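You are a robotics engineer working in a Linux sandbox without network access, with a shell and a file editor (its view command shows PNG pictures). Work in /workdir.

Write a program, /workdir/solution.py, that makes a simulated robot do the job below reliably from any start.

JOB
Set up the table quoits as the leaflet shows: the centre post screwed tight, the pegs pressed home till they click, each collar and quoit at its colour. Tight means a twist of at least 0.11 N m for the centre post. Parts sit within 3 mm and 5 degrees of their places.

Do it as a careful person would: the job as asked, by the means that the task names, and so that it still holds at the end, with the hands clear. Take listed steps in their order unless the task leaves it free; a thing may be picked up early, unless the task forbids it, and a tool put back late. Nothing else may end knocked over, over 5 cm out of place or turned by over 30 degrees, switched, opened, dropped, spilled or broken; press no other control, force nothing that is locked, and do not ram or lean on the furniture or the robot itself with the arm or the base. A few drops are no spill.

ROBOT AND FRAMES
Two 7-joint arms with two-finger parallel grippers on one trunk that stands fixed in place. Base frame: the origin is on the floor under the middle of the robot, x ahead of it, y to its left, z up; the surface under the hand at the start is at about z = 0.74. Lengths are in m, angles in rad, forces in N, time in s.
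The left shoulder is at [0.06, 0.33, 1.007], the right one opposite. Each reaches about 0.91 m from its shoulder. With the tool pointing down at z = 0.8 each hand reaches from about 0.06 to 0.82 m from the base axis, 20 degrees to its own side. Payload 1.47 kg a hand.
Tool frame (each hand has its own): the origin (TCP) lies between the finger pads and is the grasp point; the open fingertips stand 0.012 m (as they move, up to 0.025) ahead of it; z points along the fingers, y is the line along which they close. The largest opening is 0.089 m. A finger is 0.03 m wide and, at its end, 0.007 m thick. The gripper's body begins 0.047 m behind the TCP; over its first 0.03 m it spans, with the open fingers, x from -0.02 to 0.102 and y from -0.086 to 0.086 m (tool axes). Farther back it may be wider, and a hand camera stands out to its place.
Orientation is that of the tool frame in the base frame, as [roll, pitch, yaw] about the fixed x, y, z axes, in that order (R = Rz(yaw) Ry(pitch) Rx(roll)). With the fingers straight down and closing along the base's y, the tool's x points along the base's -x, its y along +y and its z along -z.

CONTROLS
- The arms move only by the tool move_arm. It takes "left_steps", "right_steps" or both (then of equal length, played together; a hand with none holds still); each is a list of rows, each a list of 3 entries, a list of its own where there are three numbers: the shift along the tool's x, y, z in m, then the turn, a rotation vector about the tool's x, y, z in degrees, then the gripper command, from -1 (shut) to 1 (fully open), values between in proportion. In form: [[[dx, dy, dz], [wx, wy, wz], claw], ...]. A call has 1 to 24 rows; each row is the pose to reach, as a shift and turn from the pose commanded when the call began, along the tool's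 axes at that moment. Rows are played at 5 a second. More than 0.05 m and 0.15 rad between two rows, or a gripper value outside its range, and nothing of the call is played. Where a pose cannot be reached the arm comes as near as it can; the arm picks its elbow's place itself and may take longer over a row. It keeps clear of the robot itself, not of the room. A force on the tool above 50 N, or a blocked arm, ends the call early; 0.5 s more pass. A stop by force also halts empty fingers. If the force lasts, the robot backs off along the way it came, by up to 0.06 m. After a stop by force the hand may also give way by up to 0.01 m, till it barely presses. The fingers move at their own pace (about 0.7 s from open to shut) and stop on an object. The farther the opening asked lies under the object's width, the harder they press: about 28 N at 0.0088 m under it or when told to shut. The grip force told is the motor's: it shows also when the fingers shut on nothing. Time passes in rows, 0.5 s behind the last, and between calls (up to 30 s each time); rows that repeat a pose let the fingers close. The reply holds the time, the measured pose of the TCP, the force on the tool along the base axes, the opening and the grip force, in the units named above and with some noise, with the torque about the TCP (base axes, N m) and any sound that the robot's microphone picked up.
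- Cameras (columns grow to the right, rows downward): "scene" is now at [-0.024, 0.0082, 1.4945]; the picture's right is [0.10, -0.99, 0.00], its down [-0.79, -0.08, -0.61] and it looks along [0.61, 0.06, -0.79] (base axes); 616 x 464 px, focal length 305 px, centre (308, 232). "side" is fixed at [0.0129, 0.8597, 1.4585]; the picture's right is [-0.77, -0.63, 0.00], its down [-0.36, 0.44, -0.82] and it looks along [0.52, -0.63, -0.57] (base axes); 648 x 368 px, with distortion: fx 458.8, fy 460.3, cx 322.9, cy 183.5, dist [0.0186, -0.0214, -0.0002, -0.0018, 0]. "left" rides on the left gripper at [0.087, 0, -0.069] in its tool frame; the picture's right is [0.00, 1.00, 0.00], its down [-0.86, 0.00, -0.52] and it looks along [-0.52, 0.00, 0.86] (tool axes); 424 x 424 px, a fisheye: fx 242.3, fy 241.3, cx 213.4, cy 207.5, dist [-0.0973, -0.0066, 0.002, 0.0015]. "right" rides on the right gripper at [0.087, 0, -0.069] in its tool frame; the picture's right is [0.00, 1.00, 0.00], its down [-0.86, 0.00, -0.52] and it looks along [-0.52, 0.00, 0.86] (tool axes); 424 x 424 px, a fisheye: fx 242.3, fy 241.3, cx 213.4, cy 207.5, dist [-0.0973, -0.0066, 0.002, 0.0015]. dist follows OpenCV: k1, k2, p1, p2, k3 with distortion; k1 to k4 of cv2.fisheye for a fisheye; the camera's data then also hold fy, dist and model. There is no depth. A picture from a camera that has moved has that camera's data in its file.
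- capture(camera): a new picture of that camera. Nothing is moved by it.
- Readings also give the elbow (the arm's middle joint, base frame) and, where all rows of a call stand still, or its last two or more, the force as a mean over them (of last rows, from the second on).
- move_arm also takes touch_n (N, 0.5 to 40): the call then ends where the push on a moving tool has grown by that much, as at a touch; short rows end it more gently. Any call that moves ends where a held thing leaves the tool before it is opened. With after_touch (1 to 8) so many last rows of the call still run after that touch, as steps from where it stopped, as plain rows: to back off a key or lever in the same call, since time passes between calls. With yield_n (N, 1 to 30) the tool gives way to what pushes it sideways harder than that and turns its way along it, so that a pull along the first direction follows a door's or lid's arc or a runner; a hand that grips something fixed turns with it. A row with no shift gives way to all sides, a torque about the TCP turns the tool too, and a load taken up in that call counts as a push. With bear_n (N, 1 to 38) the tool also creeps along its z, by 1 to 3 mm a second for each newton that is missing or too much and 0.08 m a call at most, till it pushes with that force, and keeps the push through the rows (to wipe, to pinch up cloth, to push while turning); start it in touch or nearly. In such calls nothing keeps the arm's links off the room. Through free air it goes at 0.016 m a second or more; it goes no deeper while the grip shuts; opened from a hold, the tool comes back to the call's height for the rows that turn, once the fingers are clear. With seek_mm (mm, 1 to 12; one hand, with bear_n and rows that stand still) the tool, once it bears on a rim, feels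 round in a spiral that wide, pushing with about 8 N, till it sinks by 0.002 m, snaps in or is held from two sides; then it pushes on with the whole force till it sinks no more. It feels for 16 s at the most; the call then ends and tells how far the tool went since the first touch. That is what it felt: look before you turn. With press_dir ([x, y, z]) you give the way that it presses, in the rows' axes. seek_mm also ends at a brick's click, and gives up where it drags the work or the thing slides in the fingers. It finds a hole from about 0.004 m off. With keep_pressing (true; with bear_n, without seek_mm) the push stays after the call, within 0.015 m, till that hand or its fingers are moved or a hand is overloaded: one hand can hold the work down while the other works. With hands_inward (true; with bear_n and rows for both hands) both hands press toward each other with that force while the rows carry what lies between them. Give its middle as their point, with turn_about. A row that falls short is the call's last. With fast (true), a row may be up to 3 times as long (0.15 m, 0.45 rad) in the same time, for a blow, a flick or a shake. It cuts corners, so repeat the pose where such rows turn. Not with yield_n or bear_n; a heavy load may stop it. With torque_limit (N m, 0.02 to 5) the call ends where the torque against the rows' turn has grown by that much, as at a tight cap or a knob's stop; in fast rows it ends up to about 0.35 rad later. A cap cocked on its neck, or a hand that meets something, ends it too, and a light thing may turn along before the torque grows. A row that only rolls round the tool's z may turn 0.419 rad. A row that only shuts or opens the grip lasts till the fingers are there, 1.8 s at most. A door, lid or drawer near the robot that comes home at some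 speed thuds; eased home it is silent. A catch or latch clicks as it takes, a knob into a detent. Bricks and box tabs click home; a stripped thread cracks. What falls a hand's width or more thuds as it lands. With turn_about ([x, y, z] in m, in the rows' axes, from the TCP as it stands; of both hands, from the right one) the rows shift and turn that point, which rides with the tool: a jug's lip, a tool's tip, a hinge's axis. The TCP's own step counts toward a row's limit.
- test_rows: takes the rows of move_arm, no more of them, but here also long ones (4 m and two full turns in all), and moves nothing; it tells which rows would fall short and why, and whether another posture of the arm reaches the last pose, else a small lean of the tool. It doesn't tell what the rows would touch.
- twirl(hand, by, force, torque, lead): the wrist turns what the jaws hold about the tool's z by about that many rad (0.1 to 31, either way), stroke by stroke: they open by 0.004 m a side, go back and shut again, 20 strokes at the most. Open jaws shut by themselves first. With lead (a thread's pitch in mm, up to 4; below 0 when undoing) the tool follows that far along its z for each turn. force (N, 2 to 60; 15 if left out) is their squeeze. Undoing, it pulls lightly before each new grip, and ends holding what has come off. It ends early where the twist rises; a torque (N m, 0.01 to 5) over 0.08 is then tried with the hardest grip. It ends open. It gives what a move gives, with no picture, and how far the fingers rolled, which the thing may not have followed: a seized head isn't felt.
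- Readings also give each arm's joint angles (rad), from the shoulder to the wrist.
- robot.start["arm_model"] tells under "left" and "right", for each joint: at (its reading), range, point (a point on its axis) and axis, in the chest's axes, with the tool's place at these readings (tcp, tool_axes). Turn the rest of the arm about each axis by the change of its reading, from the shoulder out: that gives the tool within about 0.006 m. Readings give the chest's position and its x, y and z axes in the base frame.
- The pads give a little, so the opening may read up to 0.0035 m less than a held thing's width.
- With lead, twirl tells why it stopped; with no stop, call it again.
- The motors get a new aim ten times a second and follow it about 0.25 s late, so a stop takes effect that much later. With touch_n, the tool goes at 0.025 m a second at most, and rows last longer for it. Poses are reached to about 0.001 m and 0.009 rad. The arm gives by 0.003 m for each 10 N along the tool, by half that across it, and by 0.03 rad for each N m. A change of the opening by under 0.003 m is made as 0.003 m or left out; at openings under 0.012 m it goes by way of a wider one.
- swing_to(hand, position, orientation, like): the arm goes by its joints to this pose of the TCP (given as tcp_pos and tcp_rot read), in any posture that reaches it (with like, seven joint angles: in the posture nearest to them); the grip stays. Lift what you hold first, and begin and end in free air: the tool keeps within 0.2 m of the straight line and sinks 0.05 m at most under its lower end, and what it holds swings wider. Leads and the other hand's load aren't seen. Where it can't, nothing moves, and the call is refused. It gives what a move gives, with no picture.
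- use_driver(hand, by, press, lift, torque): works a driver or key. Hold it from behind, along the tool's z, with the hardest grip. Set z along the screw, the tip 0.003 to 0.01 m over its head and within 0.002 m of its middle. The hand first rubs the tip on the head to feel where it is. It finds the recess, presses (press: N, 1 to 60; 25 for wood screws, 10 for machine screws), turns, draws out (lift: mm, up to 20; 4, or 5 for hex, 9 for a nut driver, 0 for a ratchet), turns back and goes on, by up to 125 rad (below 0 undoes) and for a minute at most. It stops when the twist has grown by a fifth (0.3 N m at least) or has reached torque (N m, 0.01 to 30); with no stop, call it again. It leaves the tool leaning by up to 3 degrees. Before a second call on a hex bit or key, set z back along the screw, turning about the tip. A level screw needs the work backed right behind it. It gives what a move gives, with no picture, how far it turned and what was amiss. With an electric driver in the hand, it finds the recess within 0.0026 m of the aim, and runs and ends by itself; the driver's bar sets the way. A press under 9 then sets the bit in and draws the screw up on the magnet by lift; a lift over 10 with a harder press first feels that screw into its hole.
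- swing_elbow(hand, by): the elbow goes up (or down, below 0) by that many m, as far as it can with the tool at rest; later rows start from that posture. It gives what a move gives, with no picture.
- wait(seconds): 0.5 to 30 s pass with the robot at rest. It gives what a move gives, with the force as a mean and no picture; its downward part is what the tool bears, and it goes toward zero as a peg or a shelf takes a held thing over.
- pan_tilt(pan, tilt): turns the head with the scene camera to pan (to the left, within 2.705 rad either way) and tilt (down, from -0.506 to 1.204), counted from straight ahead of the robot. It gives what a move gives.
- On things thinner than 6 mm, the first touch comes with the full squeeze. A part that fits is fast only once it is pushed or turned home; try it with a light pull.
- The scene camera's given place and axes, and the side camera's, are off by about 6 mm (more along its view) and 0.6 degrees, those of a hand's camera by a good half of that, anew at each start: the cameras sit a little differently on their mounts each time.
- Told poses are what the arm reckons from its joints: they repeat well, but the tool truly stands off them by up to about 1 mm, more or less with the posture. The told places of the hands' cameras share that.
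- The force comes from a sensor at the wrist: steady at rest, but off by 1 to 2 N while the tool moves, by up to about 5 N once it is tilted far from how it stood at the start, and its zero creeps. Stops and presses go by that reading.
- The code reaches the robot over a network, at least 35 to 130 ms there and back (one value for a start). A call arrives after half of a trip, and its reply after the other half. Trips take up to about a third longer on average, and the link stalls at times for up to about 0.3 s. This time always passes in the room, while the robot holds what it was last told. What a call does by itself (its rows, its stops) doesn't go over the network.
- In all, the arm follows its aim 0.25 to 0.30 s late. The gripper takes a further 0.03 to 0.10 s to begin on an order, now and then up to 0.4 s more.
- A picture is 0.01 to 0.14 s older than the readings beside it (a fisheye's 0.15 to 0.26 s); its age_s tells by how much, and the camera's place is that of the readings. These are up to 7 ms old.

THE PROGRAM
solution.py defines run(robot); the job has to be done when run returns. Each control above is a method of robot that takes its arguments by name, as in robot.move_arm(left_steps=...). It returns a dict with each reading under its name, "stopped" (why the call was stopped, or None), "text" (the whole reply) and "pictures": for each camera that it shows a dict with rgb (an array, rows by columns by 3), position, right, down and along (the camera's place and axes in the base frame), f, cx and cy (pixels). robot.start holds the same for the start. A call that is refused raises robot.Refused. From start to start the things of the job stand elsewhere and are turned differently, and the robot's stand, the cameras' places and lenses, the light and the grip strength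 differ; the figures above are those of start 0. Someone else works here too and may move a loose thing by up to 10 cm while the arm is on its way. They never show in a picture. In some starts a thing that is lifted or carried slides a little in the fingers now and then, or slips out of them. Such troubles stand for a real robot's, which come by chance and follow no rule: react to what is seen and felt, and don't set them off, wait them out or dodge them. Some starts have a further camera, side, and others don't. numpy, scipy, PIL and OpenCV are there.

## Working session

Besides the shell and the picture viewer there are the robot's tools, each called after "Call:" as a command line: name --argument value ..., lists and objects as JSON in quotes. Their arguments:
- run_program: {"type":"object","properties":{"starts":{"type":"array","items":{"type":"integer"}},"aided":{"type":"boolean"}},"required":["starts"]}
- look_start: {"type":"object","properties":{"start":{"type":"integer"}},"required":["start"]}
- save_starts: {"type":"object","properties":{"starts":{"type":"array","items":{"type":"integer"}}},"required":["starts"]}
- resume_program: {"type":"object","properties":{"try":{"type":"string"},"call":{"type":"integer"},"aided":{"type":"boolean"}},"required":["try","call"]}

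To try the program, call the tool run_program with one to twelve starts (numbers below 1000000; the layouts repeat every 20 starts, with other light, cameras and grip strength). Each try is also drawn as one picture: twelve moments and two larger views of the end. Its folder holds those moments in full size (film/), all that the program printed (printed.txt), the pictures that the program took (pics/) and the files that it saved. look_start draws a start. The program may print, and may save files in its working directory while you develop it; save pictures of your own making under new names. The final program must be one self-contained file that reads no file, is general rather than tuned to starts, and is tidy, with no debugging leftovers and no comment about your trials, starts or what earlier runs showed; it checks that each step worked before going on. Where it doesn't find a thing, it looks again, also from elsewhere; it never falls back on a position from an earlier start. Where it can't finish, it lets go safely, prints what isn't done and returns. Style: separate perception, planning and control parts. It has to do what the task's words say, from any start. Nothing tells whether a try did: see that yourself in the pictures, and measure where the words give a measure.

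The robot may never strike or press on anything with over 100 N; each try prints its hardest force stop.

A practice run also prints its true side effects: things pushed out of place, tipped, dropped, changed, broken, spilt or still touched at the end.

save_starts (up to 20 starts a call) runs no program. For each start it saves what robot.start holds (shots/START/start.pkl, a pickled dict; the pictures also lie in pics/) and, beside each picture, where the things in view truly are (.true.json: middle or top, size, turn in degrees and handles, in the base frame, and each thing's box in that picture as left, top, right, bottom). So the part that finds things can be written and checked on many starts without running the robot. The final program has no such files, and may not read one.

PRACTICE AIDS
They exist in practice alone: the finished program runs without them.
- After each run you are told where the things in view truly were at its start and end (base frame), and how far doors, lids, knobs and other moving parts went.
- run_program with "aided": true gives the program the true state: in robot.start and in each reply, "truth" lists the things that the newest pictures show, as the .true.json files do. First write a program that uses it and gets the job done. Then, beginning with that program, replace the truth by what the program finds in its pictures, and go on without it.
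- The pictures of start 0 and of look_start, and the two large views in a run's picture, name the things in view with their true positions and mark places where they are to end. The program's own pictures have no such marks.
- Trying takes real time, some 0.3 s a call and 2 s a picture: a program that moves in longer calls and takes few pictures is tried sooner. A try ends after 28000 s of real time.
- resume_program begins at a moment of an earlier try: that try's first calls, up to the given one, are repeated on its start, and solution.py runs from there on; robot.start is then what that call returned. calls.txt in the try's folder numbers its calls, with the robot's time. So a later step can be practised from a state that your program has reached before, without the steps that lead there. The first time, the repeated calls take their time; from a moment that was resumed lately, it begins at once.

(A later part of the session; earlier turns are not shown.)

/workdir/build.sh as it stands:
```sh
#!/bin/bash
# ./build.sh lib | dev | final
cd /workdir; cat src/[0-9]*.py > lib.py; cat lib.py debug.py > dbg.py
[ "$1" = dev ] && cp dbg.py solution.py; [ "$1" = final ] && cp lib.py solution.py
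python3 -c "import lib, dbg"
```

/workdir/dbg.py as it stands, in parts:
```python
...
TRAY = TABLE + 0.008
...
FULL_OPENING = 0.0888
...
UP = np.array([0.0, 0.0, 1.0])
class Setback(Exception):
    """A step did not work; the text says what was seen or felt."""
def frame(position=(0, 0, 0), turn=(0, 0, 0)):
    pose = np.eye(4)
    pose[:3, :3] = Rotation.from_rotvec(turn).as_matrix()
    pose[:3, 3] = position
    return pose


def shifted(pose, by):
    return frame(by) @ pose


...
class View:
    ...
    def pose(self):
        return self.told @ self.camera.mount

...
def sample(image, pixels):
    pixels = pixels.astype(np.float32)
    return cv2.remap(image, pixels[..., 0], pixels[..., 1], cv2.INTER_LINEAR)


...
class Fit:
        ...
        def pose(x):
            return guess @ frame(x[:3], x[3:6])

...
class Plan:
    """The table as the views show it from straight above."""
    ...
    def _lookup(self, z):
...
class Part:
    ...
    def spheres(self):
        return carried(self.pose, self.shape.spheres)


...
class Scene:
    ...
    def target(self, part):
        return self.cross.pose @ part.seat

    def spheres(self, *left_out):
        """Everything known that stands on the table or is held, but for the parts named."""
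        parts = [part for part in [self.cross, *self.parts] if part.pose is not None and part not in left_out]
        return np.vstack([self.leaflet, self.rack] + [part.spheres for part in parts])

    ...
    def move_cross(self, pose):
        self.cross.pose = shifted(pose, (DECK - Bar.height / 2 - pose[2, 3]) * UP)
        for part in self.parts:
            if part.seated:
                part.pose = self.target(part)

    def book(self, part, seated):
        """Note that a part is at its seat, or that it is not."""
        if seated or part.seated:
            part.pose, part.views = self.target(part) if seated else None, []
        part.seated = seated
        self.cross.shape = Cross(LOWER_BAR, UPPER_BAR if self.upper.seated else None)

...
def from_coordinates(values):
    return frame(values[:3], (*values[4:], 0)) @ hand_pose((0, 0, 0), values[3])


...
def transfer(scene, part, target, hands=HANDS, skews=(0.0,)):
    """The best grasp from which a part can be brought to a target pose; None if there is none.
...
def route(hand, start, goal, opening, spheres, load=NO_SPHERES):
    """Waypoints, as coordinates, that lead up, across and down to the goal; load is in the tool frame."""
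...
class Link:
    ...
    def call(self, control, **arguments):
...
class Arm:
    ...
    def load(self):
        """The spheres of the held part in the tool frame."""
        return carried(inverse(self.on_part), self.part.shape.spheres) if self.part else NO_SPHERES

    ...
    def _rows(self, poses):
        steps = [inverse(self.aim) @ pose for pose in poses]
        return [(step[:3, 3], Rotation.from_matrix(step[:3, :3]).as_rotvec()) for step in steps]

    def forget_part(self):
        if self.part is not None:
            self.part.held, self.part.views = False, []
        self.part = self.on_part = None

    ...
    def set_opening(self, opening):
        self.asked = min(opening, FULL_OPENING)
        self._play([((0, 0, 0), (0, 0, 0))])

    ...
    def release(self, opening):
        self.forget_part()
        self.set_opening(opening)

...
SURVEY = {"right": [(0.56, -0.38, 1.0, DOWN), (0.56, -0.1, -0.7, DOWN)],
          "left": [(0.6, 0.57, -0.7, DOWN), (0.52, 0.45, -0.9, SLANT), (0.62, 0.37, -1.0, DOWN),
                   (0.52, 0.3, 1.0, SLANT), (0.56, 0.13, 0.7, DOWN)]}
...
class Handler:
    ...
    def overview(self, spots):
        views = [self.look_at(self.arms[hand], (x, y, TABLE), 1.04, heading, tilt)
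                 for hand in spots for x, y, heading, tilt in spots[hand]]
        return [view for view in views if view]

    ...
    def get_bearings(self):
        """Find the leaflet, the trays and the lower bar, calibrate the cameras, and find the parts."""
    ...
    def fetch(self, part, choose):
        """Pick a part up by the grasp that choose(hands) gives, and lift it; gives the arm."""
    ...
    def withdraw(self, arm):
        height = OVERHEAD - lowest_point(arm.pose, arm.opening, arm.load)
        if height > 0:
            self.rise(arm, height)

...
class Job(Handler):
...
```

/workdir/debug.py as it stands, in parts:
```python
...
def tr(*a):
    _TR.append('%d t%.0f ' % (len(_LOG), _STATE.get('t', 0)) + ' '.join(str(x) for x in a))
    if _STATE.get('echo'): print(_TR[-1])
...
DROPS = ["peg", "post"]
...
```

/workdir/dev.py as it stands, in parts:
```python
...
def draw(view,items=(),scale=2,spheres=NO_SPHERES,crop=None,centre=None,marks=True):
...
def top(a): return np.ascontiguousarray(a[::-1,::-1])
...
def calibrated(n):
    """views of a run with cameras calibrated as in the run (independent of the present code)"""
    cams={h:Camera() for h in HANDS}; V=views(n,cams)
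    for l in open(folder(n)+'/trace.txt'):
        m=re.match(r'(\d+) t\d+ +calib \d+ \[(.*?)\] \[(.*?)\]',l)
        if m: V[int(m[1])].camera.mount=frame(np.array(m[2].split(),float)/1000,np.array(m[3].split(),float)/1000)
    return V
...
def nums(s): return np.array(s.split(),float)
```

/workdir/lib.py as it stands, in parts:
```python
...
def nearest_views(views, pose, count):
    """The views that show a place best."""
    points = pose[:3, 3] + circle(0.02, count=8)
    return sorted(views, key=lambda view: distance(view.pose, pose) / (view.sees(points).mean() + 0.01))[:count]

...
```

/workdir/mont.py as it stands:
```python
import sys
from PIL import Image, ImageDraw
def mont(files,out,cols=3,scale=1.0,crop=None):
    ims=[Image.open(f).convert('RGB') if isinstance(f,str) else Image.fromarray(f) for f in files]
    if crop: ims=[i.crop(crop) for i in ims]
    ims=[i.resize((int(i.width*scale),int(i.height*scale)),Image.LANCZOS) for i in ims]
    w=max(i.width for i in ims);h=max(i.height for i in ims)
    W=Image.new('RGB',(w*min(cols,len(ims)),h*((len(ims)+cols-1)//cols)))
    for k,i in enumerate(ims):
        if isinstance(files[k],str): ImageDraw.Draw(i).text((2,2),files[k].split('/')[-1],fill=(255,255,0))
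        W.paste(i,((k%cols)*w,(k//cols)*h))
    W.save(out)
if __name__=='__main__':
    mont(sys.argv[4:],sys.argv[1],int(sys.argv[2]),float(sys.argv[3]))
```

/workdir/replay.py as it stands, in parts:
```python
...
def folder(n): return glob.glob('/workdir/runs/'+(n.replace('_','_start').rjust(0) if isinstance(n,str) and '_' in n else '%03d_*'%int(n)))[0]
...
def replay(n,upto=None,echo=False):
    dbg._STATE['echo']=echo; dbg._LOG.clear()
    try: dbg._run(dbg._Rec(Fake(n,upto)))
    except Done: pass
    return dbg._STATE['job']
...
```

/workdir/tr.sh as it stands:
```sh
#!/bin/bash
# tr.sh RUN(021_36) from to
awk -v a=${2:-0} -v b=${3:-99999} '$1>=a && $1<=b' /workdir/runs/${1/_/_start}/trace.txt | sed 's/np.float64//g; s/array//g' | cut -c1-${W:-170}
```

```bash
cd /workdir && for n in 44 45 46 47; do echo == $n; ./tr.sh 022_$n 60 | grep -E "DROPPED|SETBACK|found (peg|centre).*(l[1-9][0-9]|None|\| -)|track (peg|centre).* l[1-9][0-9]|INHAND (peg|centre)|RELAY" | grep -v "test drop" | cut -c1-135; done
```

```text
== 44
80 t175   INHAND centre post [-0.2 -0.3 -0.2 -0.3] F [0.0, 0.4, -0.6]
84 t182 DROPPED centre post [0.617  0.094  0.9271]
101 t218   found centre post [ 0.3823 -0.0838  0.749 ] y91.2 l90.0 | -
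101 t218   found peg for blue [0.6623 0.3024 0.7883] y0.0 l0.2 | -
104 t238   track centre post True [ 0.3736 -0.0875  0.749 ] y-57.7 l90.0 m0.56/336 1 | -
107 t242   track centre post True [ 0.372  -0.0961  0.769 ] y-96.0 l90.0 m0.58/288 1 | -
110 t247 SETBACK the fingers shut to 0.0000 m on the centre post
129 t287   found centre post [ 0.6429 -0.5778  0.749 ] y-57.0 l90.0 | -
129 t287   found peg for blue [0.6623 0.3023 0.7881] y0.0 l0.1 | -
129 t287 RELAY centre post
133 t306   track centre post False [ 0.6429 -0.5778  0.749 ] y-57.0 l90.0 m0.49/144 4 | -
133 t306 SETBACK the centre post is not where it was
149 t341   found centre post [ 0.6429 -0.5781  0.749 ] y-0.7 l90.0 | -
149 t341   found peg for blue [0.6624 0.3024 0.7883] y0.0 l0.1 | -
149 t341 RELAY centre post
152 t359   track centre post False [ 0.6429 -0.5781  0.749 ] y-0.7 l90.0 m0.49/144 4 | -
152 t359 SETBACK the centre post is not where it was
152 t359 SETBACK 4 attempts to stand the centre post on the cross have failed
== 45
79 t187   INHAND centre post [-0.8 -0.3 -0.9  0.6] F [0.5, -0.3, 0.2]
83 t193 DROPPED centre post [0.6696 0.169  0.9276]
100 t228   found centre post [0.722  0.2197 0.749 ] y144.3 l90.0 | err [-1.  -0.3 -0. ] y87.0 T90
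100 t228   found peg for blue [0.699  0.3649 0.7877] y0.0 l0.0 | -
100 t228 RELAY centre post
102 t243   track centre post True [0.7213 0.219  0.749 ] y165.0 l90.0 m0.91/428 3 | err [-1.7 -1.   0. ] y87.0 T90
105 t247   track centre post True [0.7214 0.2188 0.749 ] y-1.1 l90.0 m0.93/433 3 | err [-1.6 -1.2 -0. ] y87.0 T90
109 t254   INHAND centre post [ 1.4 -1.   0.4  0.1] F [0.3, -0.3, 0.2]
118 t274   track centre post True [0.4792 0.0407 0.749 ] y-90.5 l90.0 m0.99/144 1 | err [ 0.2 -0.3 -0. ] y0.0 T90
121 t278   track centre post True [0.4789 0.0406 0.749 ] y-87.7 l90.0 m0.98/288 2 | err [-0.1 -0.4 -0. ] y0.0 T90
125 t284   INHAND centre post [ 0.4 -0.5  0.1 -0. ] F [0.3, 0.2, 0.7]
213 t447 DROPPED peg for blue [0.6624 0.0564 0.9168]
231 t484   found peg for red [ 0.4306 -0.1139  0.747 ] y-107.4 l90.0 | -
242 t516   INHAND peg for blue [-1.1  0.2  1.5 -0.4] F [0.4, -0.2, 0.5]
270 t556   INHAND peg for green [ 0.4 -0.4  0.2 -0.2] F [0.3, -0.2, 0.5]
274 t562 DROPPED peg for green [0.7107 0.366  0.9173]
291 t596   found peg for red [ 0.4306 -0.1146  0.747 ] y-88.2 l90.0 | -
300 t622   INHAND peg for green [ 8.4 -0.7 -8.1 -0.1] F [0.1, -0.3, 0.3]
336 t672   INHAND peg for yellow [-0.3 -0.9  0.3  0.8] F [0.4, -0.1, 0.1]
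340 t678 DROPPED peg for yellow [0.6703 0.4212 0.9168]
359 t717   found peg for yellow [0.6326 0.4499 0.755 ] y-3.8 l90.0 | err [ 0.6 -0.1  0. ] y110.0 T90
359 t717   found peg for red [0.6326 0.4499 0.755 ] y-0.9 l90.0 | err [ 0.6 -0.1  0. ] y110.0 T90
359 t717 RELAY peg for yellow
359 t717 SETBACK no hand can take the peg for yellow
375 t772   found peg for yellow [0.6321 0.4497 0.755 ] y-28.5 l90.0 | err [ 0.1 -0.3  0. ] y110.0 T90
375 t772   found peg for red [0.6322 0.4497 0.755 ] y-4.5 l90.0 | err [ 0.2 -0.3  0. ] y110.0 T90
375 t772 RELAY peg for yellow
375 t772 SETBACK no hand can take the peg for yellow
392 t830   found peg for yellow [0.6323 0.4499 0.755 ] y1.7 l90.0 | err [ 0.3 -0.1  0. ] y110.0 T90
392 t830   found peg for red [0.6324 0.4499 0.755 ] y6.2 l90.0 | err [ 0.4 -0.1  0. ] y110.0 T90
392 t830 RELAY peg for yellow
392 t830 SETBACK no hand can take the peg for yellow
392 t830 SETBACK 4 attempts to put in the peg for yellow have failed
== 46
75 t160   INHAND centre post [-0.  -1.   0.1  0.9] F [0.0, -0.2, -0.2]
79 t165 DROPPED centre post [0.6266 0.2157 0.9271]
96 t200   found centre post [ 0.3794 -0.062   0.7435] y85.0 l85.0 | -
96 t200   found peg for blue [0.6448 0.3643 0.7888] y-0.0 l0.1 | -
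99 t219   track centre post True [ 0.3743 -0.0599  0.749 ] y77.6 l90.0 m0.47/432 1 | -
102 t223   track centre post True [ 0.3736 -0.0683  0.749 ] y93.2 l90.0 m0.60/288 1 | -
105 t228 SETBACK the fingers shut to 0.0000 m on the centre post
124 t266   found centre post [0.7028 0.2259 0.749 ] y168.3 l90.0 | err [ 0.8 -0.1  0. ] y-95.0 T90
124 t266   found peg for blue [0.6453 0.3643 0.7887] y0.0 l0.1 | -
124 t266 RELAY centre post
126 t280   track centre post True [0.7017 0.225  0.749 ] y173.0 l90.0 m0.96/434 3 | err [-0.3 -1.   0. ] y-95.0 T90
129 t284   track centre post True [0.7015 0.2251 0.749 ] y-178.0 l90.0 m0.97/433 3 | err [-0.5 -0.9  0. ] y-95.0 T90
133 t290   INHAND centre post [-0.1  0.1  0.2  0. ] F [0.6, 0.0, 0.0]
142 t312   track centre post True [0.5008 0.0187 0.749 ] y43.3 l90.0 m1.00/144 1 | err [ 0.8 -0.3 -0. ] y135.0 T90
145 t315   track centre post True [0.5006 0.0186 0.749 ] y41.4 l90.0 m1.00/288 2 | err [ 0.6 -0.4 -0. ] y135.0 T90
149 t322   INHAND centre post [-0.  -0.4  0.1  0. ] F [2.0, 1.5, -0.7]
235 t478 DROPPED peg for blue [0.6094 0.056  0.9167]
252 t513   found peg for blue [0.6037 0.0883 0.7881] y0.0 l0.0 | -
261 t539 SETBACK the fingers shut to 0.0176 m on the peg for blue
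280 t577   found peg for red [ 0.3811 -0.1008  0.747 ] y104.0 l90.0 | -
289 t600   INHAND peg for blue [ 0.5 -0.3  0.4 -0.1] F [0.0, 0.2, 0.2]
319 t642   INHAND peg for green [ 0.5  0.1  1.7 -0.2] F [-0.1, 0.0, 0.1]
323 t647 DROPPED peg for green [0.66   0.3422 0.9165]
341 t685   found peg for yellow [0.7413 0.3439 0.747 ] y-125.0 l90.0 | err [ 1.3 -1.1  0. ] y168.0 T90
341 t685   found peg for red [0.7412 0.3438 0.747 ] y104.3 l90.0 | err [ 1.2 -1.2  0. ] y168.0 T90
350 t710   INHAND peg for green [1.  0.2 1.5 0.3] F [-0.1, 0.0, -0.1]
373 t742   track peg for yellow True [0.7406 0.3444 0.747 ] y59.1 l90.0 m0.93/363 3 | err [ 0.6 -0.6  0. ] y168.0 T90
376 t746   track peg for yellow True [0.74   0.3446 0.747 ] y-77.0 l90.0 m0.97/371 3 | err [ 0.  -0.4  0. ] y168.0 T90
380 t752   INHAND peg for yellow [ 0.8 -0.2  0.7  0.1] F [0.7, 2.0, -0.9]
382 t754 SETBACK the peg for yellow left the fingers
400 t790   found peg for yellow [0.7412 0.3482 0.747 ] y-122.1 l90.0 | err [ 2.2 -0.8  0. ] y167.0 T90
400 t790   found peg for red [0.7412 0.348  0.747 ] y125.1 l90.0 | err [ 2.2 -1.   0. ] y167.0 T90
402 t805   track peg for yellow True [0.7403 0.3486 0.747 ] y-73.4 l90.0 m0.86/367 3 | err [ 1.3 -0.4  0. ] y167.0 T90
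405 t809   track peg for yellow True [0.7398 0.3489 0.747 ] y-77.2 l90.0 m0.95/371 3 | err [ 0.8 -0.1  0. ] y167.0 T90
409 t815   INHAND peg for yellow [-0.3 -0.   0.4 -0. ] F [0.7, 1.8, -1.0]
429 t845   track peg for red False [0.7412 0.348  0.747 ] y125.1 l90.0 m0.00/125 4 | err [ 2.2 -1.   0. ] y167.0 T90
429 t845 SETBACK the peg for red is not where it was
445 t878   found peg for red [ 0.3788 -0.1411  0.7427] y-86.7 l90.1 | -
448 t896   track peg for red True [ 0.3775 -0.1397  0.747 ] y-112.5 l90.0 m0.58/351 1 | -
451 t900   track peg for red True [ 0.3767 -0.1421  0.747 ] y-94.9 l90.0 m0.63/252 1 | -
454 t905 SETBACK the fingers shut to 0.0000 m on the peg for red
473 t943   found peg for red [ 0.3816 -0.0627  0.747 ] y85.4 l90.0 | -
476 t960   track peg for red True [ 0.3779 -0.0721  0.747 ] y90.1 l90.0 m0.58/347 1 | -
479 t963   track peg for red True [ 0.3775 -0.0766  0.747 ] y82.5 l90.0 m0.66/244 2 | -
482 t968 SETBACK the fingers shut to 0.0000 m on the peg for red
501 t1008   found peg for red [ 0.3792 -0.1408  0.7433] y93.2 l89.7 | -
504 t1027   track peg for red True [ 0.3771 -0.1402  0.747 ] y-102.6 l90.0 m0.59/351 1 | -
507 t1031   track peg for red True [ 0.3774 -0.1462  0.747 ] y81.4 l90.0 m0.61/252 1 | -
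510 t1036 SETBACK the fingers shut to 0.0000 m on the peg for red
510 t1036 SETBACK 4 attempts to put in the peg for red have failed
== 47
76 t171   INHAND centre post [-0.8 -0.4  1.1 -0.4] F [0.1, 0.1, -0.2]
80 t176 DROPPED centre post [0.6239 0.1441 0.9266]
97 t212   found centre post [0.703  0.1982 0.749 ] y179.1 l90.0 | err [2.  2.2 0. ] y88.0 T90
97 t212   found peg for blue [0.6445 0.3179 0.7882] y0.0 l0.2 | -
97 t212   found peg for yellow [ 0.6337 -0.5713  0.747 ] y163.3 l90.0 | -
97 t212   found peg for red [ 0.6336 -0.5713  0.747 ] y163.0 l90.0 | -
118 t258 RELAY centre post
120 t262   track centre post True [0.6998 0.1959 0.749 ] y177.8 l90.0 m0.68/433 1 | err [-1.2 -0.1 -0. ] y88.0 T90
123 t266   track centre post True [0.7    0.1958 0.749 ] y-2.5 l90.0 m1.00/288 2 | err [-1.  -0.2  0. ] y88.0 T90
127 t272   INHAND centre post [ 0.9  0.1  0.  -0. ] F [0.0, 0.0, -0.5]
136 t294   track centre post True [ 0.4962 -0.035   0.749 ] y73.2 l90.0 m1.00/144 1 | err [ 0.2  0.  -0. ] y135.0 T90
139 t298   track centre post True [ 0.496  -0.0346  0.749 ] y8.7 l90.0 m1.00/288 2 | err [0.  0.4 0. ] y135.0 T90
143 t304   INHAND centre post [ 0.2 -0.  -0.7 -0. ] F [0.0, 0.4, -0.5]
234 t469 DROPPED peg for blue [0.6352 0.2209 0.9172]
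253 t509   found peg for green [0.6628 0.2403 0.7579] y-14.1 l90.0 | -
253 t509   found peg for yellow [0.663  0.2401 0.7578] y-14.2 l90.6 | -
253 t509   found peg for red [0.663  0.2401 0.7577] y-14.3 l90.6 | -
262 t536   INHAND peg for blue [ 1.1 -0.  -0.2 -0.6] F [0.3, 0.0, -0.1]
284 t567 RELAY peg for green
286 t572   track peg for green True [0.6618 0.2399 0.7573] y164.2 l90.0 m0.73/146 3 | -
289 t575   track peg for green True [0.6621 0.2387 0.7531] y164.7 l81.8 m0.60/113 3 | -
298 t589 DROPPED peg for green [0.6003 0.1176 0.8845]
316 t628   found peg for green [ 0.6331 -0.5719  0.747 ] y156.2 l90.0 | -
316 t628   found peg for yellow [ 0.6333 -0.572   0.747 ] y0.2 l90.0 | -
316 t628   found peg for red [ 0.6333 -0.572   0.747 ] y0.4 l90.0 | -
316 t628 RELAY peg for green
319 t650   track peg for green True [ 0.646 -0.575  0.747] y166.9 l90.0 m0.68/169 3 | -
322 t654   track peg for green True [ 0.6557 -0.574   0.747 ] y-10.5 l90.0 m0.65/235 3 | -
325 t659 SETBACK the fingers shut to 0.0000 m on the peg for green
344 t697   found peg for green [ 0.6363 -0.5726  0.747 ] y160.3 l90.0 | -
344 t697   found peg for yellow [ 0.6369 -0.5717  0.747 ] y-12.0 l90.0 | -
344 t697   found peg for red [ 0.6369 -0.5717  0.747 ] y-12.0 l90.0 | -
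344 t697 RELAY peg for green
347 t719   track peg for green True [ 0.6463 -0.575   0.747 ] y7.5 l90.0 m0.73/172 1 | -
350 t723   track peg for green True [ 0.6397 -0.5744  0.747 ] y-8.3 l90.0 m0.59/196 2 | -
353 t728 SETBACK the fingers shut to 0.0000 m on the peg for green
371 t764   found peg for green [ 0.6346 -0.5719  0.747 ] y163.8 l90.0 | -
371 t764   found peg for yellow [ 0.6353 -0.572   0.747 ] y163.9 l90.0 | -
371 t764   found peg for red [ 0.6353 -0.572   0.747 ] y163.9 l90.0 | -
371 t764 RELAY peg for green
374 t786   track peg for green True [ 0.6474 -0.576   0.747 ] y100.7 l90.0 m0.62/167 3 | -
377 t790   track peg for green True [ 0.6561 -0.573   0.747 ] y-4.6 l90.0 m0.61/246 1 | -
380 t796 SETBACK the fingers shut to 0.0000 m on the peg for green
380 t796 SETBACK 4 attempts to put in the peg for green have failed
```

```bash
cd /workdir && cat > mks.py <<'E'
"""mks.py RUN...: dump the scene before each find_parts after the first (needs the code of that run)"""
from dev import *
import dbg,copy,os
os.makedirs('surv',exist_ok=True)
f0=Scene.find_parts; look0=Arm.look
def look(self):
    v=look0(self); v.call=len(dbg._LOG); return v
Arm.look=look
def fp(s,plan):
    keep={p:p.views for p in s.parts}
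    for p in s.parts: p.views=[]
    d=dict(cross=s.cross.pose,seated=[p.name for p in s.parts if p.seated],calls=[v.call for v in plan.views],run=n)
    pickle.dump(d,open('surv/%s_%04d.pkl'%(n,len(dbg._LOG)),'wb'))
    for p in s.parts: p.views=keep[p]
    f0(s,plan)
Scene.find_parts=fp
for n in sys.argv[1:]: replay(n)
E
cat > mks2.py <<'E'
"""same as mks.py, from the trace alone"""
from dev import *
import os
os.makedirs('surv',exist_ok=True)
for n in sys.argv[1:]:
    log=pickle.load(open(folder(n)+'/log.pkl','rb'))[1]; caps=[k for k,e in enumerate(log,1) if e[0]=='capture']
    names=[p.name for p in Scene().parts]; first=None; found=[]
    for l in open(folder(n)+'/trace.txt'):
        w=l.split(); i=int(w[0])
        if 'SURVEY' in l: first=i
        m=re.search(r'cross True \[(.*?)\] y(\S+)',l) or re.search(r'calib.*\[(.*?)\] y(\S+) l',l)
        if m: cross=frame(nums(m[1]),np.radians(float(m[2]))*UP)
        if w[2]=='found': found.append(l)
        if w[2]=='dt':
            calls=caps[:7] if first is None else [c for c in caps if first<c<=i]
            pickle.dump(dict(cross=cross,seated=[x for x in names if not any('found '+x+' ' in f for f in found)],calls=calls,run=n),open('surv/%s_%04d.pkl'%(n,i),'wb')); found=[]
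E
python3 mks2.py 022_44 022_45 022_46 022_47 && ls surv | tr '\n' ' '; cat >> dev.py <<'E'
_V={}
def survey(f):
    d=pickle.load(open('/workdir/surv/%s.pkl'%f,'rb'))
    if d['run'] not in _V: _V.clear(); _V[d['run']]=calibrated(d['run'])
    V=_V[d['run']]
    for v in V.values(): v.scores={}
    vs=[V[i] for i in d['calls']]; S=Scene(); S.move_cross(d['cross'])
    for p in S.parts:
        if p.name in d['seated']: S.book(p,True)
    T={}
    for v in vs:
        for t in v.truth or []:
            if not any(u['name']==t['name'] and (t['name']!='peg' or np.linalg.norm(np.subtract(u['centre'],t['centre']))<.01) for u in T.values()): T[len(T)]=t
    return S,vs,list(T.values()),[V[i] for i in sorted(V)[:7]]
def mosaic(P,z=TRAY+.007):
    L=P._lookup(z); w=[x[1]**3 for x in L]; w=np.array(w); w=w/(w.sum(0)+1e-9)
    return np.clip(150*sum(sample(v.rgb,px)*k[...,None] for v,(px,_),k in zip(P.views,L,w)),0,255).astype(np.uint8)
E
cat > /tmp/c.py <<'E'
import sys; sys.path.insert(0,'/workdir')
from dev import *
ims=[]
for f in ('022_44_0101','022_45_0231','022_45_0291','022_45_0359','022_46_0096','022_46_0252','022_46_0445','022_47_0253','022_47_0316'):
    S,vs,T,_=survey(f); im=top(mosaic(Plan(vs))[20:240,230:580]); ims.append(cv2.resize(im,None,fx=1.3,fy=1.3))
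mont(ims,'pics/m.png',3,1)
E
python3 /tmp/c.py
```

```text
022_44_0044.pkl 022_44_0101.pkl 022_44_0129.pkl 022_44_0149.pkl 022_45_0044.pkl 022_45_0100.pkl 022_45_0231.pkl 022_45_0291.pkl 022_45_0359.pkl 022_45_0375.pkl 022_45_0392.pkl 022_46_0044.pkl 022_46_0096.pkl 022_46_0124.pkl 022_46_0252.pkl 022_46_0280.pkl 022_46_0341.pkl 022_46_0400.pkl 022_46_0445.pkl 022_46_0473.pkl 022_46_0501.pkl 022_47_0044.pkl 022_47_0097.pkl 022_47_0253.pkl 022_47_0316.pkl 022_47_0344.pkl 022_47_0371.pkl 
```

View /workdir/pics/m.png

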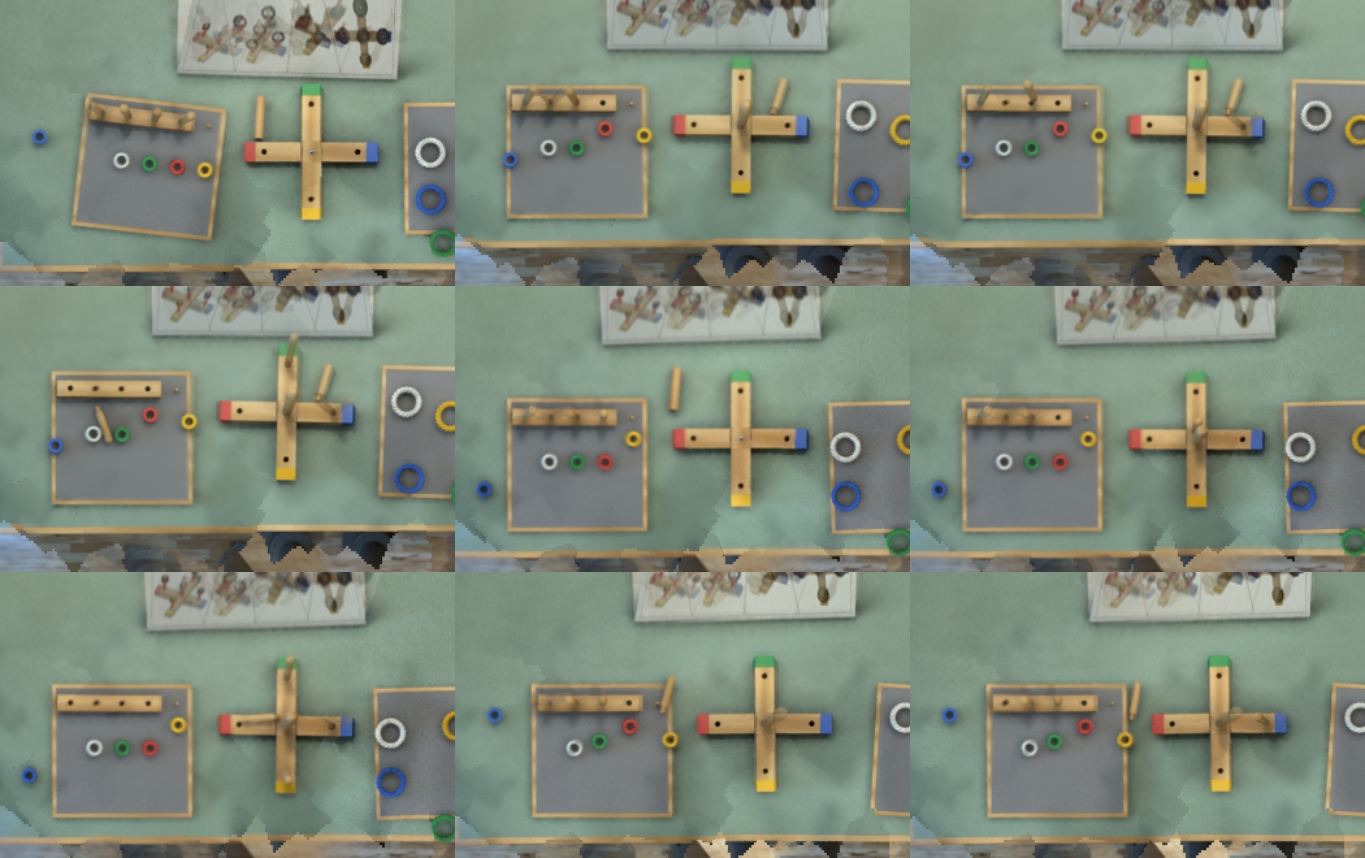

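```bash
cd /workdir && cat > /tmp/c.py <<'E'
import sys; sys.path.insert(0,'/workdir')
from dev import *
ims=[]
for f in ('022_46_0252','022_46_0501'):
    S,vs,T,_=survey(f); im=top(mosaic(Plan(vs))); ims.append(im)
    ims2=[draw(v,scale=1) for v in (vs[1],vs[6])]
mont(ims,'pics/m.png',2,1); 
a=np.array(Image.open('pics/m.png')); b=np.hstack(ims2); o=np.zeros((a.shape[0]+424,a.shape[1],3),np.uint8); o[:a.shape[0]]=a[...,:3]; o[a.shape[0]:,:848]=b; Image.fromarray(o).save('pics/m.png')
E
python3 /tmp/c.py
```

```text
(no output)
```

View /workdir/pics/m.png

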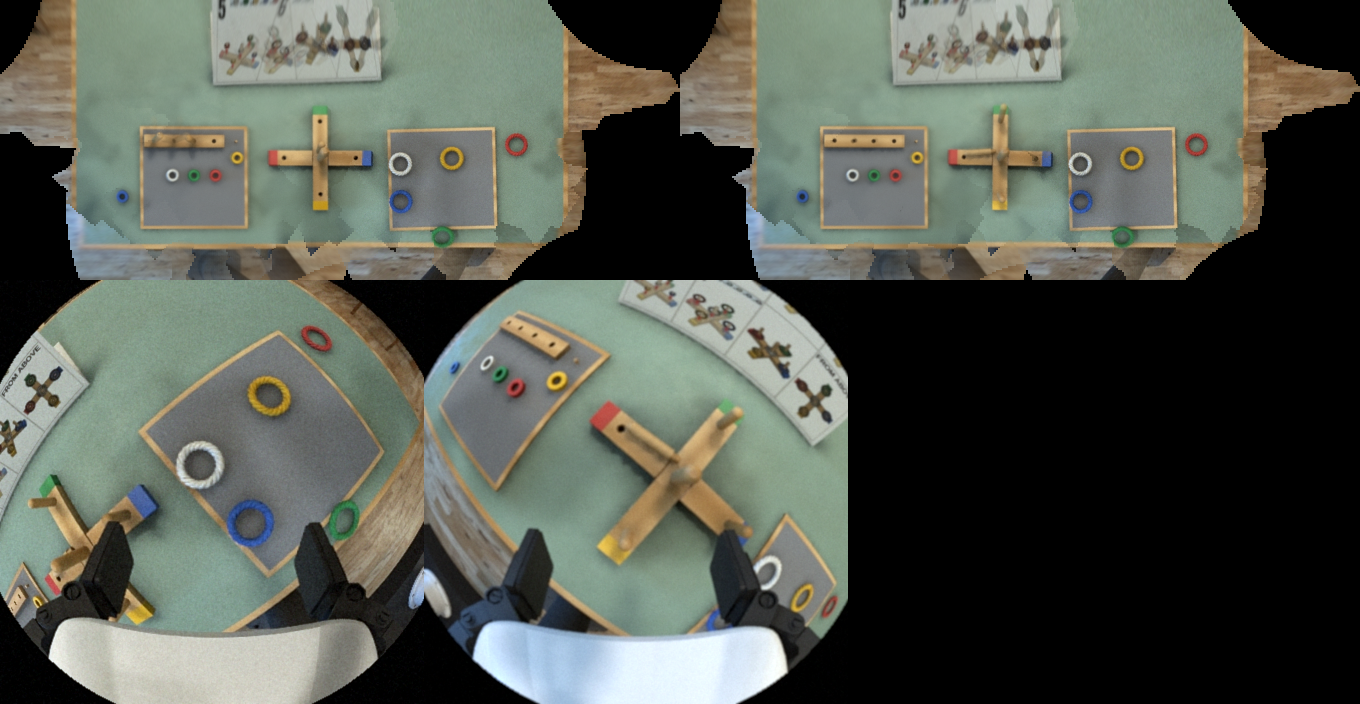

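```bash
cd /workdir && cat > /tmp/c.py <<'E'
import sys; sys.path.insert(0,'/workdir')
from dev import *
ims=[]
for f,c in (('022_46_0252',(0.603,0.11,0.767)),('022_46_0280',(0.603,0.12,0.767)),('022_46_0501',(0.603,0.13,0.767))):
    S,vs,T,_=survey(f)
    for v in nearest_views(vs,frame(c),4): ims.append(draw(v,scale=3,crop=52,centre=c))
mont(ims,'pics/m.png',4,1)
E
python3 /tmp/c.py
```

```text
(no output)
```

View /workdir/pics/m.png

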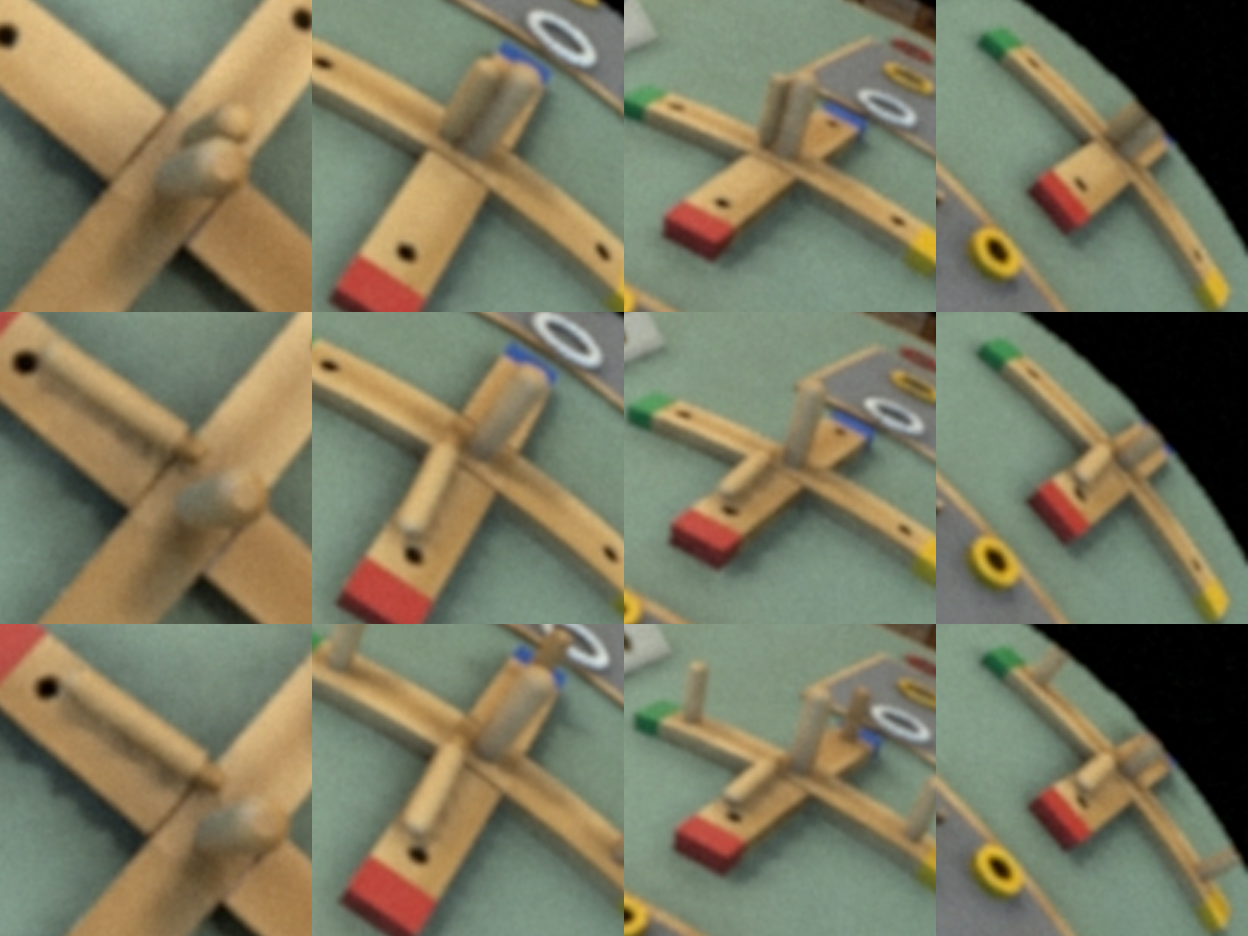

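```bash
cd /workdir
cat > probe_drop.py <<'E'

def _run(robot):
    job = Job(robot); job.get_bearings(); sc = job.scene
    rng = np.random.default_rng(int(robot.start['left_tcp_pos'][0] * 1e4))
    groups = [[sc.post], [sc.pegs[0]], [sc.pegs[1], sc.collars[0]], [sc.pegs[2], sc.collars[int(rng.integers(1, 5))]], [sc.pegs[3]], sc.collars[1:]]
    for group in groups:
        for part in group:
            try:
                if part.pose is None or hasattr(part, 'dropped'): continue
                part.dropped = True
                arm = job.fetch(part, lambda hands: transfer(sc, part, sc.target(part), hands) or (_ for _ in ()).throw(Setback('none')))
                way = route(arm.hand, arm.coordinates, shifted(arm.pose, sc.target(part)[:3, 3] - part.pose[:3, 3]), arm.opening, sc.spheres(part), arm.load)
                here = arm.coordinates; poses = []
                for there in way[:3]:
                    count = int(np.linalg.norm((there - here)[:3]) / 0.025 + 0.9)
                    poses += [from_coordinates(here + (there - here) * (i + 1) / count) for i in range(count)]; here = there
                n = int(rng.integers(1, 8)); poses = (poses + poses[-1:] * 12)[:n + 4]
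                steps = [[[float(v) for v in a], [float(v) for v in np.degrees(b)], -1.0 if i < n else float((arm.opening + 0.006) * 2 / FULL_OPENING - 1)] for i, (a, b) in enumerate(arm._rows(poses))]
                job.link.call('move_arm', **{arm.hand + '_steps': steps}); arm.aim = arm.pose
                arm.forget_part(); part.pose = None; arm.set_opening(0.05)
                tr('DROPPED', part.name, poses[min(n + 1, len(poses) - 1)][:3, 3])
            except Setback as s:
                print(s)
                for arm in job.arms.values():
                    if arm.part: arm.release(0.05)
                    job.withdraw(arm)
        tr('SURVEY'); job.overview(SURVEY); tr('  dt 0')
E
sed -i 's/^DROPS = .*/DROPS = []/' debug.py; ./build.sh lib; cat dbg.py probe_drop.py > solution.py
```

```text
(no output)
```

Call:
run_program --starts '[48,49,50,51,52]' --aided true

```text
start 48: the program ran to its end; ended at 502 s after 266 calls; force stops 0; side effects: none; picture: runs/023_start48/film.png
truly, at the start (base frame, m): lower cross bar middle [0.605, 0.1, 0.757], turned -90.0 degrees; upper cross bar middle [0.437, 0.508, 0.758], turned 103.0 degrees; red collar middle [0.537, 0.361, 0.754], turned -95.0 degrees; red quoit middle [0.536, -0.326, 0.753], turned 135.0 degrees; blue collar middle [0.632, 0.609, 0.746], turned -86.0 degrees; blue quoit middle [0.487, -0.121, 0.753], turned 142.0 degrees; yellow collar middle [0.502, 0.287, 0.754], turned -131.0 degrees; yellow quoit middle [0.603, -0.205, 0.753], turned -86.0 degrees; green collar middle [0.542, 0.415, 0.754], turned -95.0 degrees; green quoit middle [0.429, -0.248, 0.753], turned 76.0 degrees; white collar middle [0.546, 0.469, 0.754], turned -95.0 degrees; white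 quoit middle [0.575, -0.104, 0.753], turned 75.0 degrees; centre post middle [0.618, 0.303, 0.79], turned -95.0 degrees; peg middle [0.635, 0.507, 0.788], turned -95.0 degrees; peg middle [0.631, 0.458, 0.788], turned -95.0 degrees; peg middle [0.627, 0.408, 0.788], turned -95.0 degrees
truly, at the end (base frame, m): lower cross bar middle [0.605, 0.1, 0.757], turned -90.0 degrees; upper cross bar middle [0.437, 0.507, 0.758], turned 103.0 degrees; red collar middle [0.533, 0.361, 0.754], turned -93.0 degrees; red quoit middle [0.536, -0.326, 0.753], turned 135.0 degrees; blue collar middle [0.635, 0.573, 0.746], turned 62.0 degrees; blue quoit middle [0.487, -0.121, 0.753], turned 142.0 degrees; yellow collar middle [0.527, 0.272, 0.751], turned -114.0 degrees; yellow quoit middle [0.603, -0.205, 0.753], turned -86.0 degrees; green collar middle [0.58, 0.327, 0.754], turned -108.0 degrees; green quoit middle [0.429, -0.248, 0.753], turned 76.0 degrees; white collar middle [0.549, 0.464, 0.754], turned -110.0 degrees; white quoit middle [0.575, -0.104, 0.753], turned 75.0 degrees; centre post middle [0.618, 0.303, 0.79], turned -85.0 degrees; peg middle [0.677, 0.614, 0.747], turned 127.0 degrees; peg middle [0.62, 0.414, 0.8], turned -99.0 degrees; peg middle [0.552, 0.346, 0.755], turned -13.0 degrees
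the fingers touched something above the red collar
calls 266 t 501.7 cpu 24

start 49: the program ran to its end; ended at 498 s after 260 calls; force stops 0; side effects: none; picture: runs/023_start49/film.png
truly, at the start (base frame, m): lower cross bar middle [0.605, 0.05, 0.757], turned -90.0 degrees; upper cross bar middle [0.58, 0.581, 0.75], turned -2.0 degrees; red collar middle [0.602, 0.336, 0.754], turned 93.0 degrees; red quoit middle [0.633, -0.412, 0.751], turned 126.0 degrees; blue collar middle [0.501, 0.459, 0.754], turned -144.0 degrees; blue quoit middle [0.492, -0.166, 0.753], turned -179.0 degrees; yellow collar middle [0.574, 0.23, 0.754], turned 46.0 degrees; yellow quoit middle [0.611, -0.303, 0.753], turned 124.0 degrees; green collar middle [0.521, 0.358, 0.754], turned -153.0 degrees; green quoit middle [0.489, -0.256, 0.753], turned 17.0 degrees; white collar middle [0.585, 0.404, 0.754], turned -17.0 degrees; white quoit middle [0.622, -0.157, 0.753], turned -77.0 degrees; centre post middle [0.646, 0.253, 0.79], turned -87.0 degrees; peg middle [0.634, 0.457, 0.788], turned -87.0 degrees; peg middle [0.637, 0.408, 0.788], turned -87.0 degrees; peg middle [0.64, 0.358, 0.788], turned -87.0 degrees
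truly, at the end (base frame, m): lower cross bar middle [0.605, 0.05, 0.757], turned -90.0 degrees; upper cross bar middle [0.58, 0.581, 0.75], turned -2.0 degrees; red collar middle [0.602, 0.336, 0.754], turned 93.0 degrees; red quoit middle [0.633, -0.412, 0.751], turned 126.0 degrees; blue collar middle [0.509, 0.412, 0.754], turned 174.0 degrees; blue quoit middle [0.492, -0.166, 0.753], turned -179.0 degrees; yellow collar middle [0.547, 0.178, 0.746], turned 64.0 degrees; yellow quoit middle [0.611, -0.303, 0.753], turned 124.0 degrees; green collar middle [0.523, 0.359, 0.754], turned -142.0 degrees; green quoit middle [0.489, -0.256, 0.753], turned 17.0 degrees; white collar middle [0.585, 0.403, 0.754], turned -17.0 degrees; white quoit middle [0.622, -0.157, 0.753], turned -77.0 degrees; centre post middle [0.677, 0.175, 0.749], turned -126.0 degrees; peg middle [0.545, 0.396, 0.755], turned 27.0 degrees; peg middle [0.637, 0.407, 0.788], turned -77.0 degrees; peg middle [0.596, 0.36, 0.762], turned -77.0 degrees
the fingers touched something above the red collar
the white collar is not where it was
calls 260 t 497.7 cpu 23

start 50: the program ran to its end; ended at 521 s after 269 calls; force stops 0; side effects: none; picture: runs/023_start50/film.png
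truly, at the start (base frame, m): lower cross bar middle [0.705, 0.1, 0.757], turned -90.0 degrees; upper cross bar middle [0.824, 0.433, 0.75], turned -90.0 degrees; red collar middle [0.655, 0.378, 0.754], turned -83.0 degrees; red quoit middle [0.702, -0.371, 0.753], turned 29.0 degrees; blue collar middle [0.749, 0.638, 0.746], turned -44.0 degrees; blue quoit middle [0.589, -0.142, 0.753], turned -78.0 degrees; yellow collar middle [0.662, 0.325, 0.754], turned -83.0 degrees; yellow quoit middle [0.699, -0.266, 0.753], turned -111.0 degrees; green collar middle [0.648, 0.432, 0.754], turned -83.0 degrees; green quoit middle [0.585, -0.252, 0.753], turned 36.0 degrees; white collar middle [0.597, 0.473, 0.754], turned -106.0 degrees; white quoit middle [0.755, -0.17, 0.753], turned -38.0 degrees; centre post middle [0.746, 0.339, 0.79], turned -83.0 degrees; peg middle [0.72, 0.542, 0.788], turned -83.0 degrees; peg middle [0.726, 0.492, 0.788], turned -83.0 degrees; peg middle [0.732, 0.443, 0.788], turned -83.0 degrees
truly, at the end (base frame, m): lower cross bar middle [0.705, 0.1, 0.757], turned -90.0 degrees; upper cross bar middle [0.824, 0.433, 0.75], turned -90.0 degrees; red collar middle [0.702, 0.374, 0.754], turned -93.0 degrees; red quoit middle [0.702, -0.371, 0.753], turned 29.0 degrees; blue collar middle [0.798, 0.624, 0.746], turned -165.0 degrees; blue quoit middle [0.589, -0.142, 0.753], turned -78.0 degrees; yellow collar middle [0.637, 0.283, 0.751], turned 123.0 degrees; yellow quoit middle [0.699, -0.266, 0.753], turned -111.0 degrees; green collar middle [0.643, 0.448, 0.754], turned -112.0 degrees; green quoit middle [0.585, -0.252, 0.753], turned 36.0 degrees; white collar middle [0.622, 0.388, 0.754], turned -89.0 degrees; white quoit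 middle [0.755, -0.17, 0.753], turned -38.0 degrees; centre post middle [0.746, 0.339, 0.79], turned -79.0 degrees; peg middle [0.72, 0.541, 0.788], turned -68.0 degrees; peg middle [0.776, 0.467, 0.756], turned -35.0 degrees; peg middle [0.775, 0.417, 0.764], turned -20.0 degrees
calls 269 t 520.5 cpu 25

start 51: the program ran to its end; ended at 491 s after 262 calls; force stops 0; side effects: collar white on the floor; picture: runs/023_start51/film.png
truly, at the start (base frame, m): lower cross bar middle [0.655, 0.1, 0.757], turned -90.0 degrees; upper cross bar middle [0.534, 0.442, 0.758], turned 115.0 degrees; red collar middle [0.65, 0.355, 0.754], turned 80.0 degrees; red quoit middle [0.643, -0.345, 0.753], turned -42.0 degrees; blue collar middle [0.733, 0.609, 0.746], turned 179.0 degrees; blue quoit middle [0.453, -0.132, 0.752], turned 103.0 degrees; yellow collar middle [0.675, 0.286, 0.754], turned -104.0 degrees; yellow quoit middle [0.649, -0.237, 0.753], turned -63.0 degrees; green collar middle [0.632, 0.407, 0.754], turned -89.0 degrees; green quoit middle [0.497, -0.283, 0.753], turned -173.0 degrees; white collar middle [0.649, 0.458, 0.754], turned -34.0 degrees; white quoit middle [0.607, -0.151, 0.753], turned -79.0 degrees; centre post middle [0.719, 0.304, 0.79], turned -89.0 degrees; peg middle [0.714, 0.509, 0.788], turned -89.0 degrees; peg middle [0.715, 0.459, 0.788], turned -89.0 degrees; peg middle [0.717, 0.409, 0.788], turned -89.0 degrees
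truly, at the end (base frame, m): lower cross bar middle [0.655, 0.1, 0.757], turned -90.0 degrees; upper cross bar middle [0.533, 0.442, 0.758], turned 115.0 degrees; red collar middle [0.647, 0.349, 0.754], turned 80.0 degrees; red quoit middle [0.643, -0.345, 0.753], turned -42.0 degrees; blue collar middle [0.705, 0.636, 0.746], turned 94.0 degrees; blue quoit middle [0.453, -0.132, 0.752], turned 103.0 degrees; yellow collar middle [0.674, 0.286, 0.754], turned -104.0 degrees; yellow quoit middle [0.649, -0.237, 0.753], turned -63.0 degrees; green collar middle [0.681, 0.45, 0.754], turned -62.0 degrees; green quoit middle [0.497, -0.283, 0.753], turned -173.0 degrees; white collar middle [0.345, 1.612, 0.013], turned 82.0 degrees; white quoit middle [0.607, -0.151, 0.753], turned -79.0 degrees; centre post middle [0.701, 0.245, 0.782], turned -84.0 degrees; peg middle [0.64, 0.388, 0.755], turned 99.0 degrees; peg middle [0.786, 0.353, 0.75], turned 103.0 degrees; peg middle [0.8, 0.212, 0.747], turned -180.0 degrees
the fingers touched something above the yellow collar
the fingers touched something above the red collar
calls 262 t 490.5 cpu 23

start 52: the program ran to its end; ended at 490 s after 266 calls; force stops 0; side effects: none; picture: runs/023_start52/film.png
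truly, at the start (base frame, m): lower cross bar middle [0.605, 0.15, 0.757], turned -90.0 degrees; upper cross bar middle [0.432, 0.467, 0.758], turned 103.0 degrees; red collar middle [0.56, 0.411, 0.754], turned -90.0 degrees; red quoit middle [0.527, -0.384, 0.745], turned 177.0 degrees; blue collar middle [0.577, 0.66, 0.746], turned -61.0 degrees; blue quoit middle [0.46, -0.078, 0.753], turned 46.0 degrees; yellow collar middle [0.56, 0.357, 0.754], turned -90.0 degrees; yellow quoit middle [0.602, -0.201, 0.753], turned -83.0 degrees; green collar middle [0.548, 0.46, 0.754], turned -145.0 degrees; green quoit middle [0.476, -0.186, 0.753], turned -167.0 degrees; white collar middle [0.56, 0.519, 0.754], turned -90.0 degrees; white quoit middle [0.595, -0.066, 0.753], turned -96.0 degrees; centre post middle [0.645, 0.36, 0.79], turned -90.0 degrees; peg middle [0.645, 0.565, 0.788], turned -90.0 degrees; peg middle [0.645, 0.515, 0.788], turned -90.0 degrees; peg middle [0.645, 0.465, 0.788], turned -90.0 degrees
truly, at the end (base frame, m): lower cross bar middle [0.605, 0.15, 0.757], turned -90.0 degrees; upper cross bar middle [0.432, 0.467, 0.758], turned 103.0 degrees; red collar middle [0.56, 0.402, 0.754], turned -82.0 degrees; red quoit middle [0.527, -0.384, 0.745], turned 177.0 degrees; blue collar middle [0.517, 0.647, 0.746], turned -172.0 degrees; blue quoit middle [0.46, -0.078, 0.753], turned 46.0 degrees; yellow collar middle [0.572, 0.285, 0.746], turned 111.0 degrees; yellow quoit middle [0.602, -0.201, 0.753], turned -83.0 degrees; green collar middle [0.584, 0.385, 0.754], turned -123.0 degrees; green quoit middle [0.476, -0.186, 0.753], turned -167.0 degrees; white collar middle [0.565, 0.477, 0.754], turned -100.0 degrees; white quoit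 middle [0.595, -0.066, 0.753], turned -96.0 degrees; centre post middle [0.635, 0.301, 0.782], turned -91.0 degrees; peg middle [0.643, 0.529, 0.8], turned -104.0 degrees; peg middle [0.547, 0.428, 0.755], turned -108.0 degrees; peg middle [0.645, 0.378, 0.755], turned 73.0 degrees
the fingers touched something above the red collar
calls 266 t 490.1 cpu 24
```

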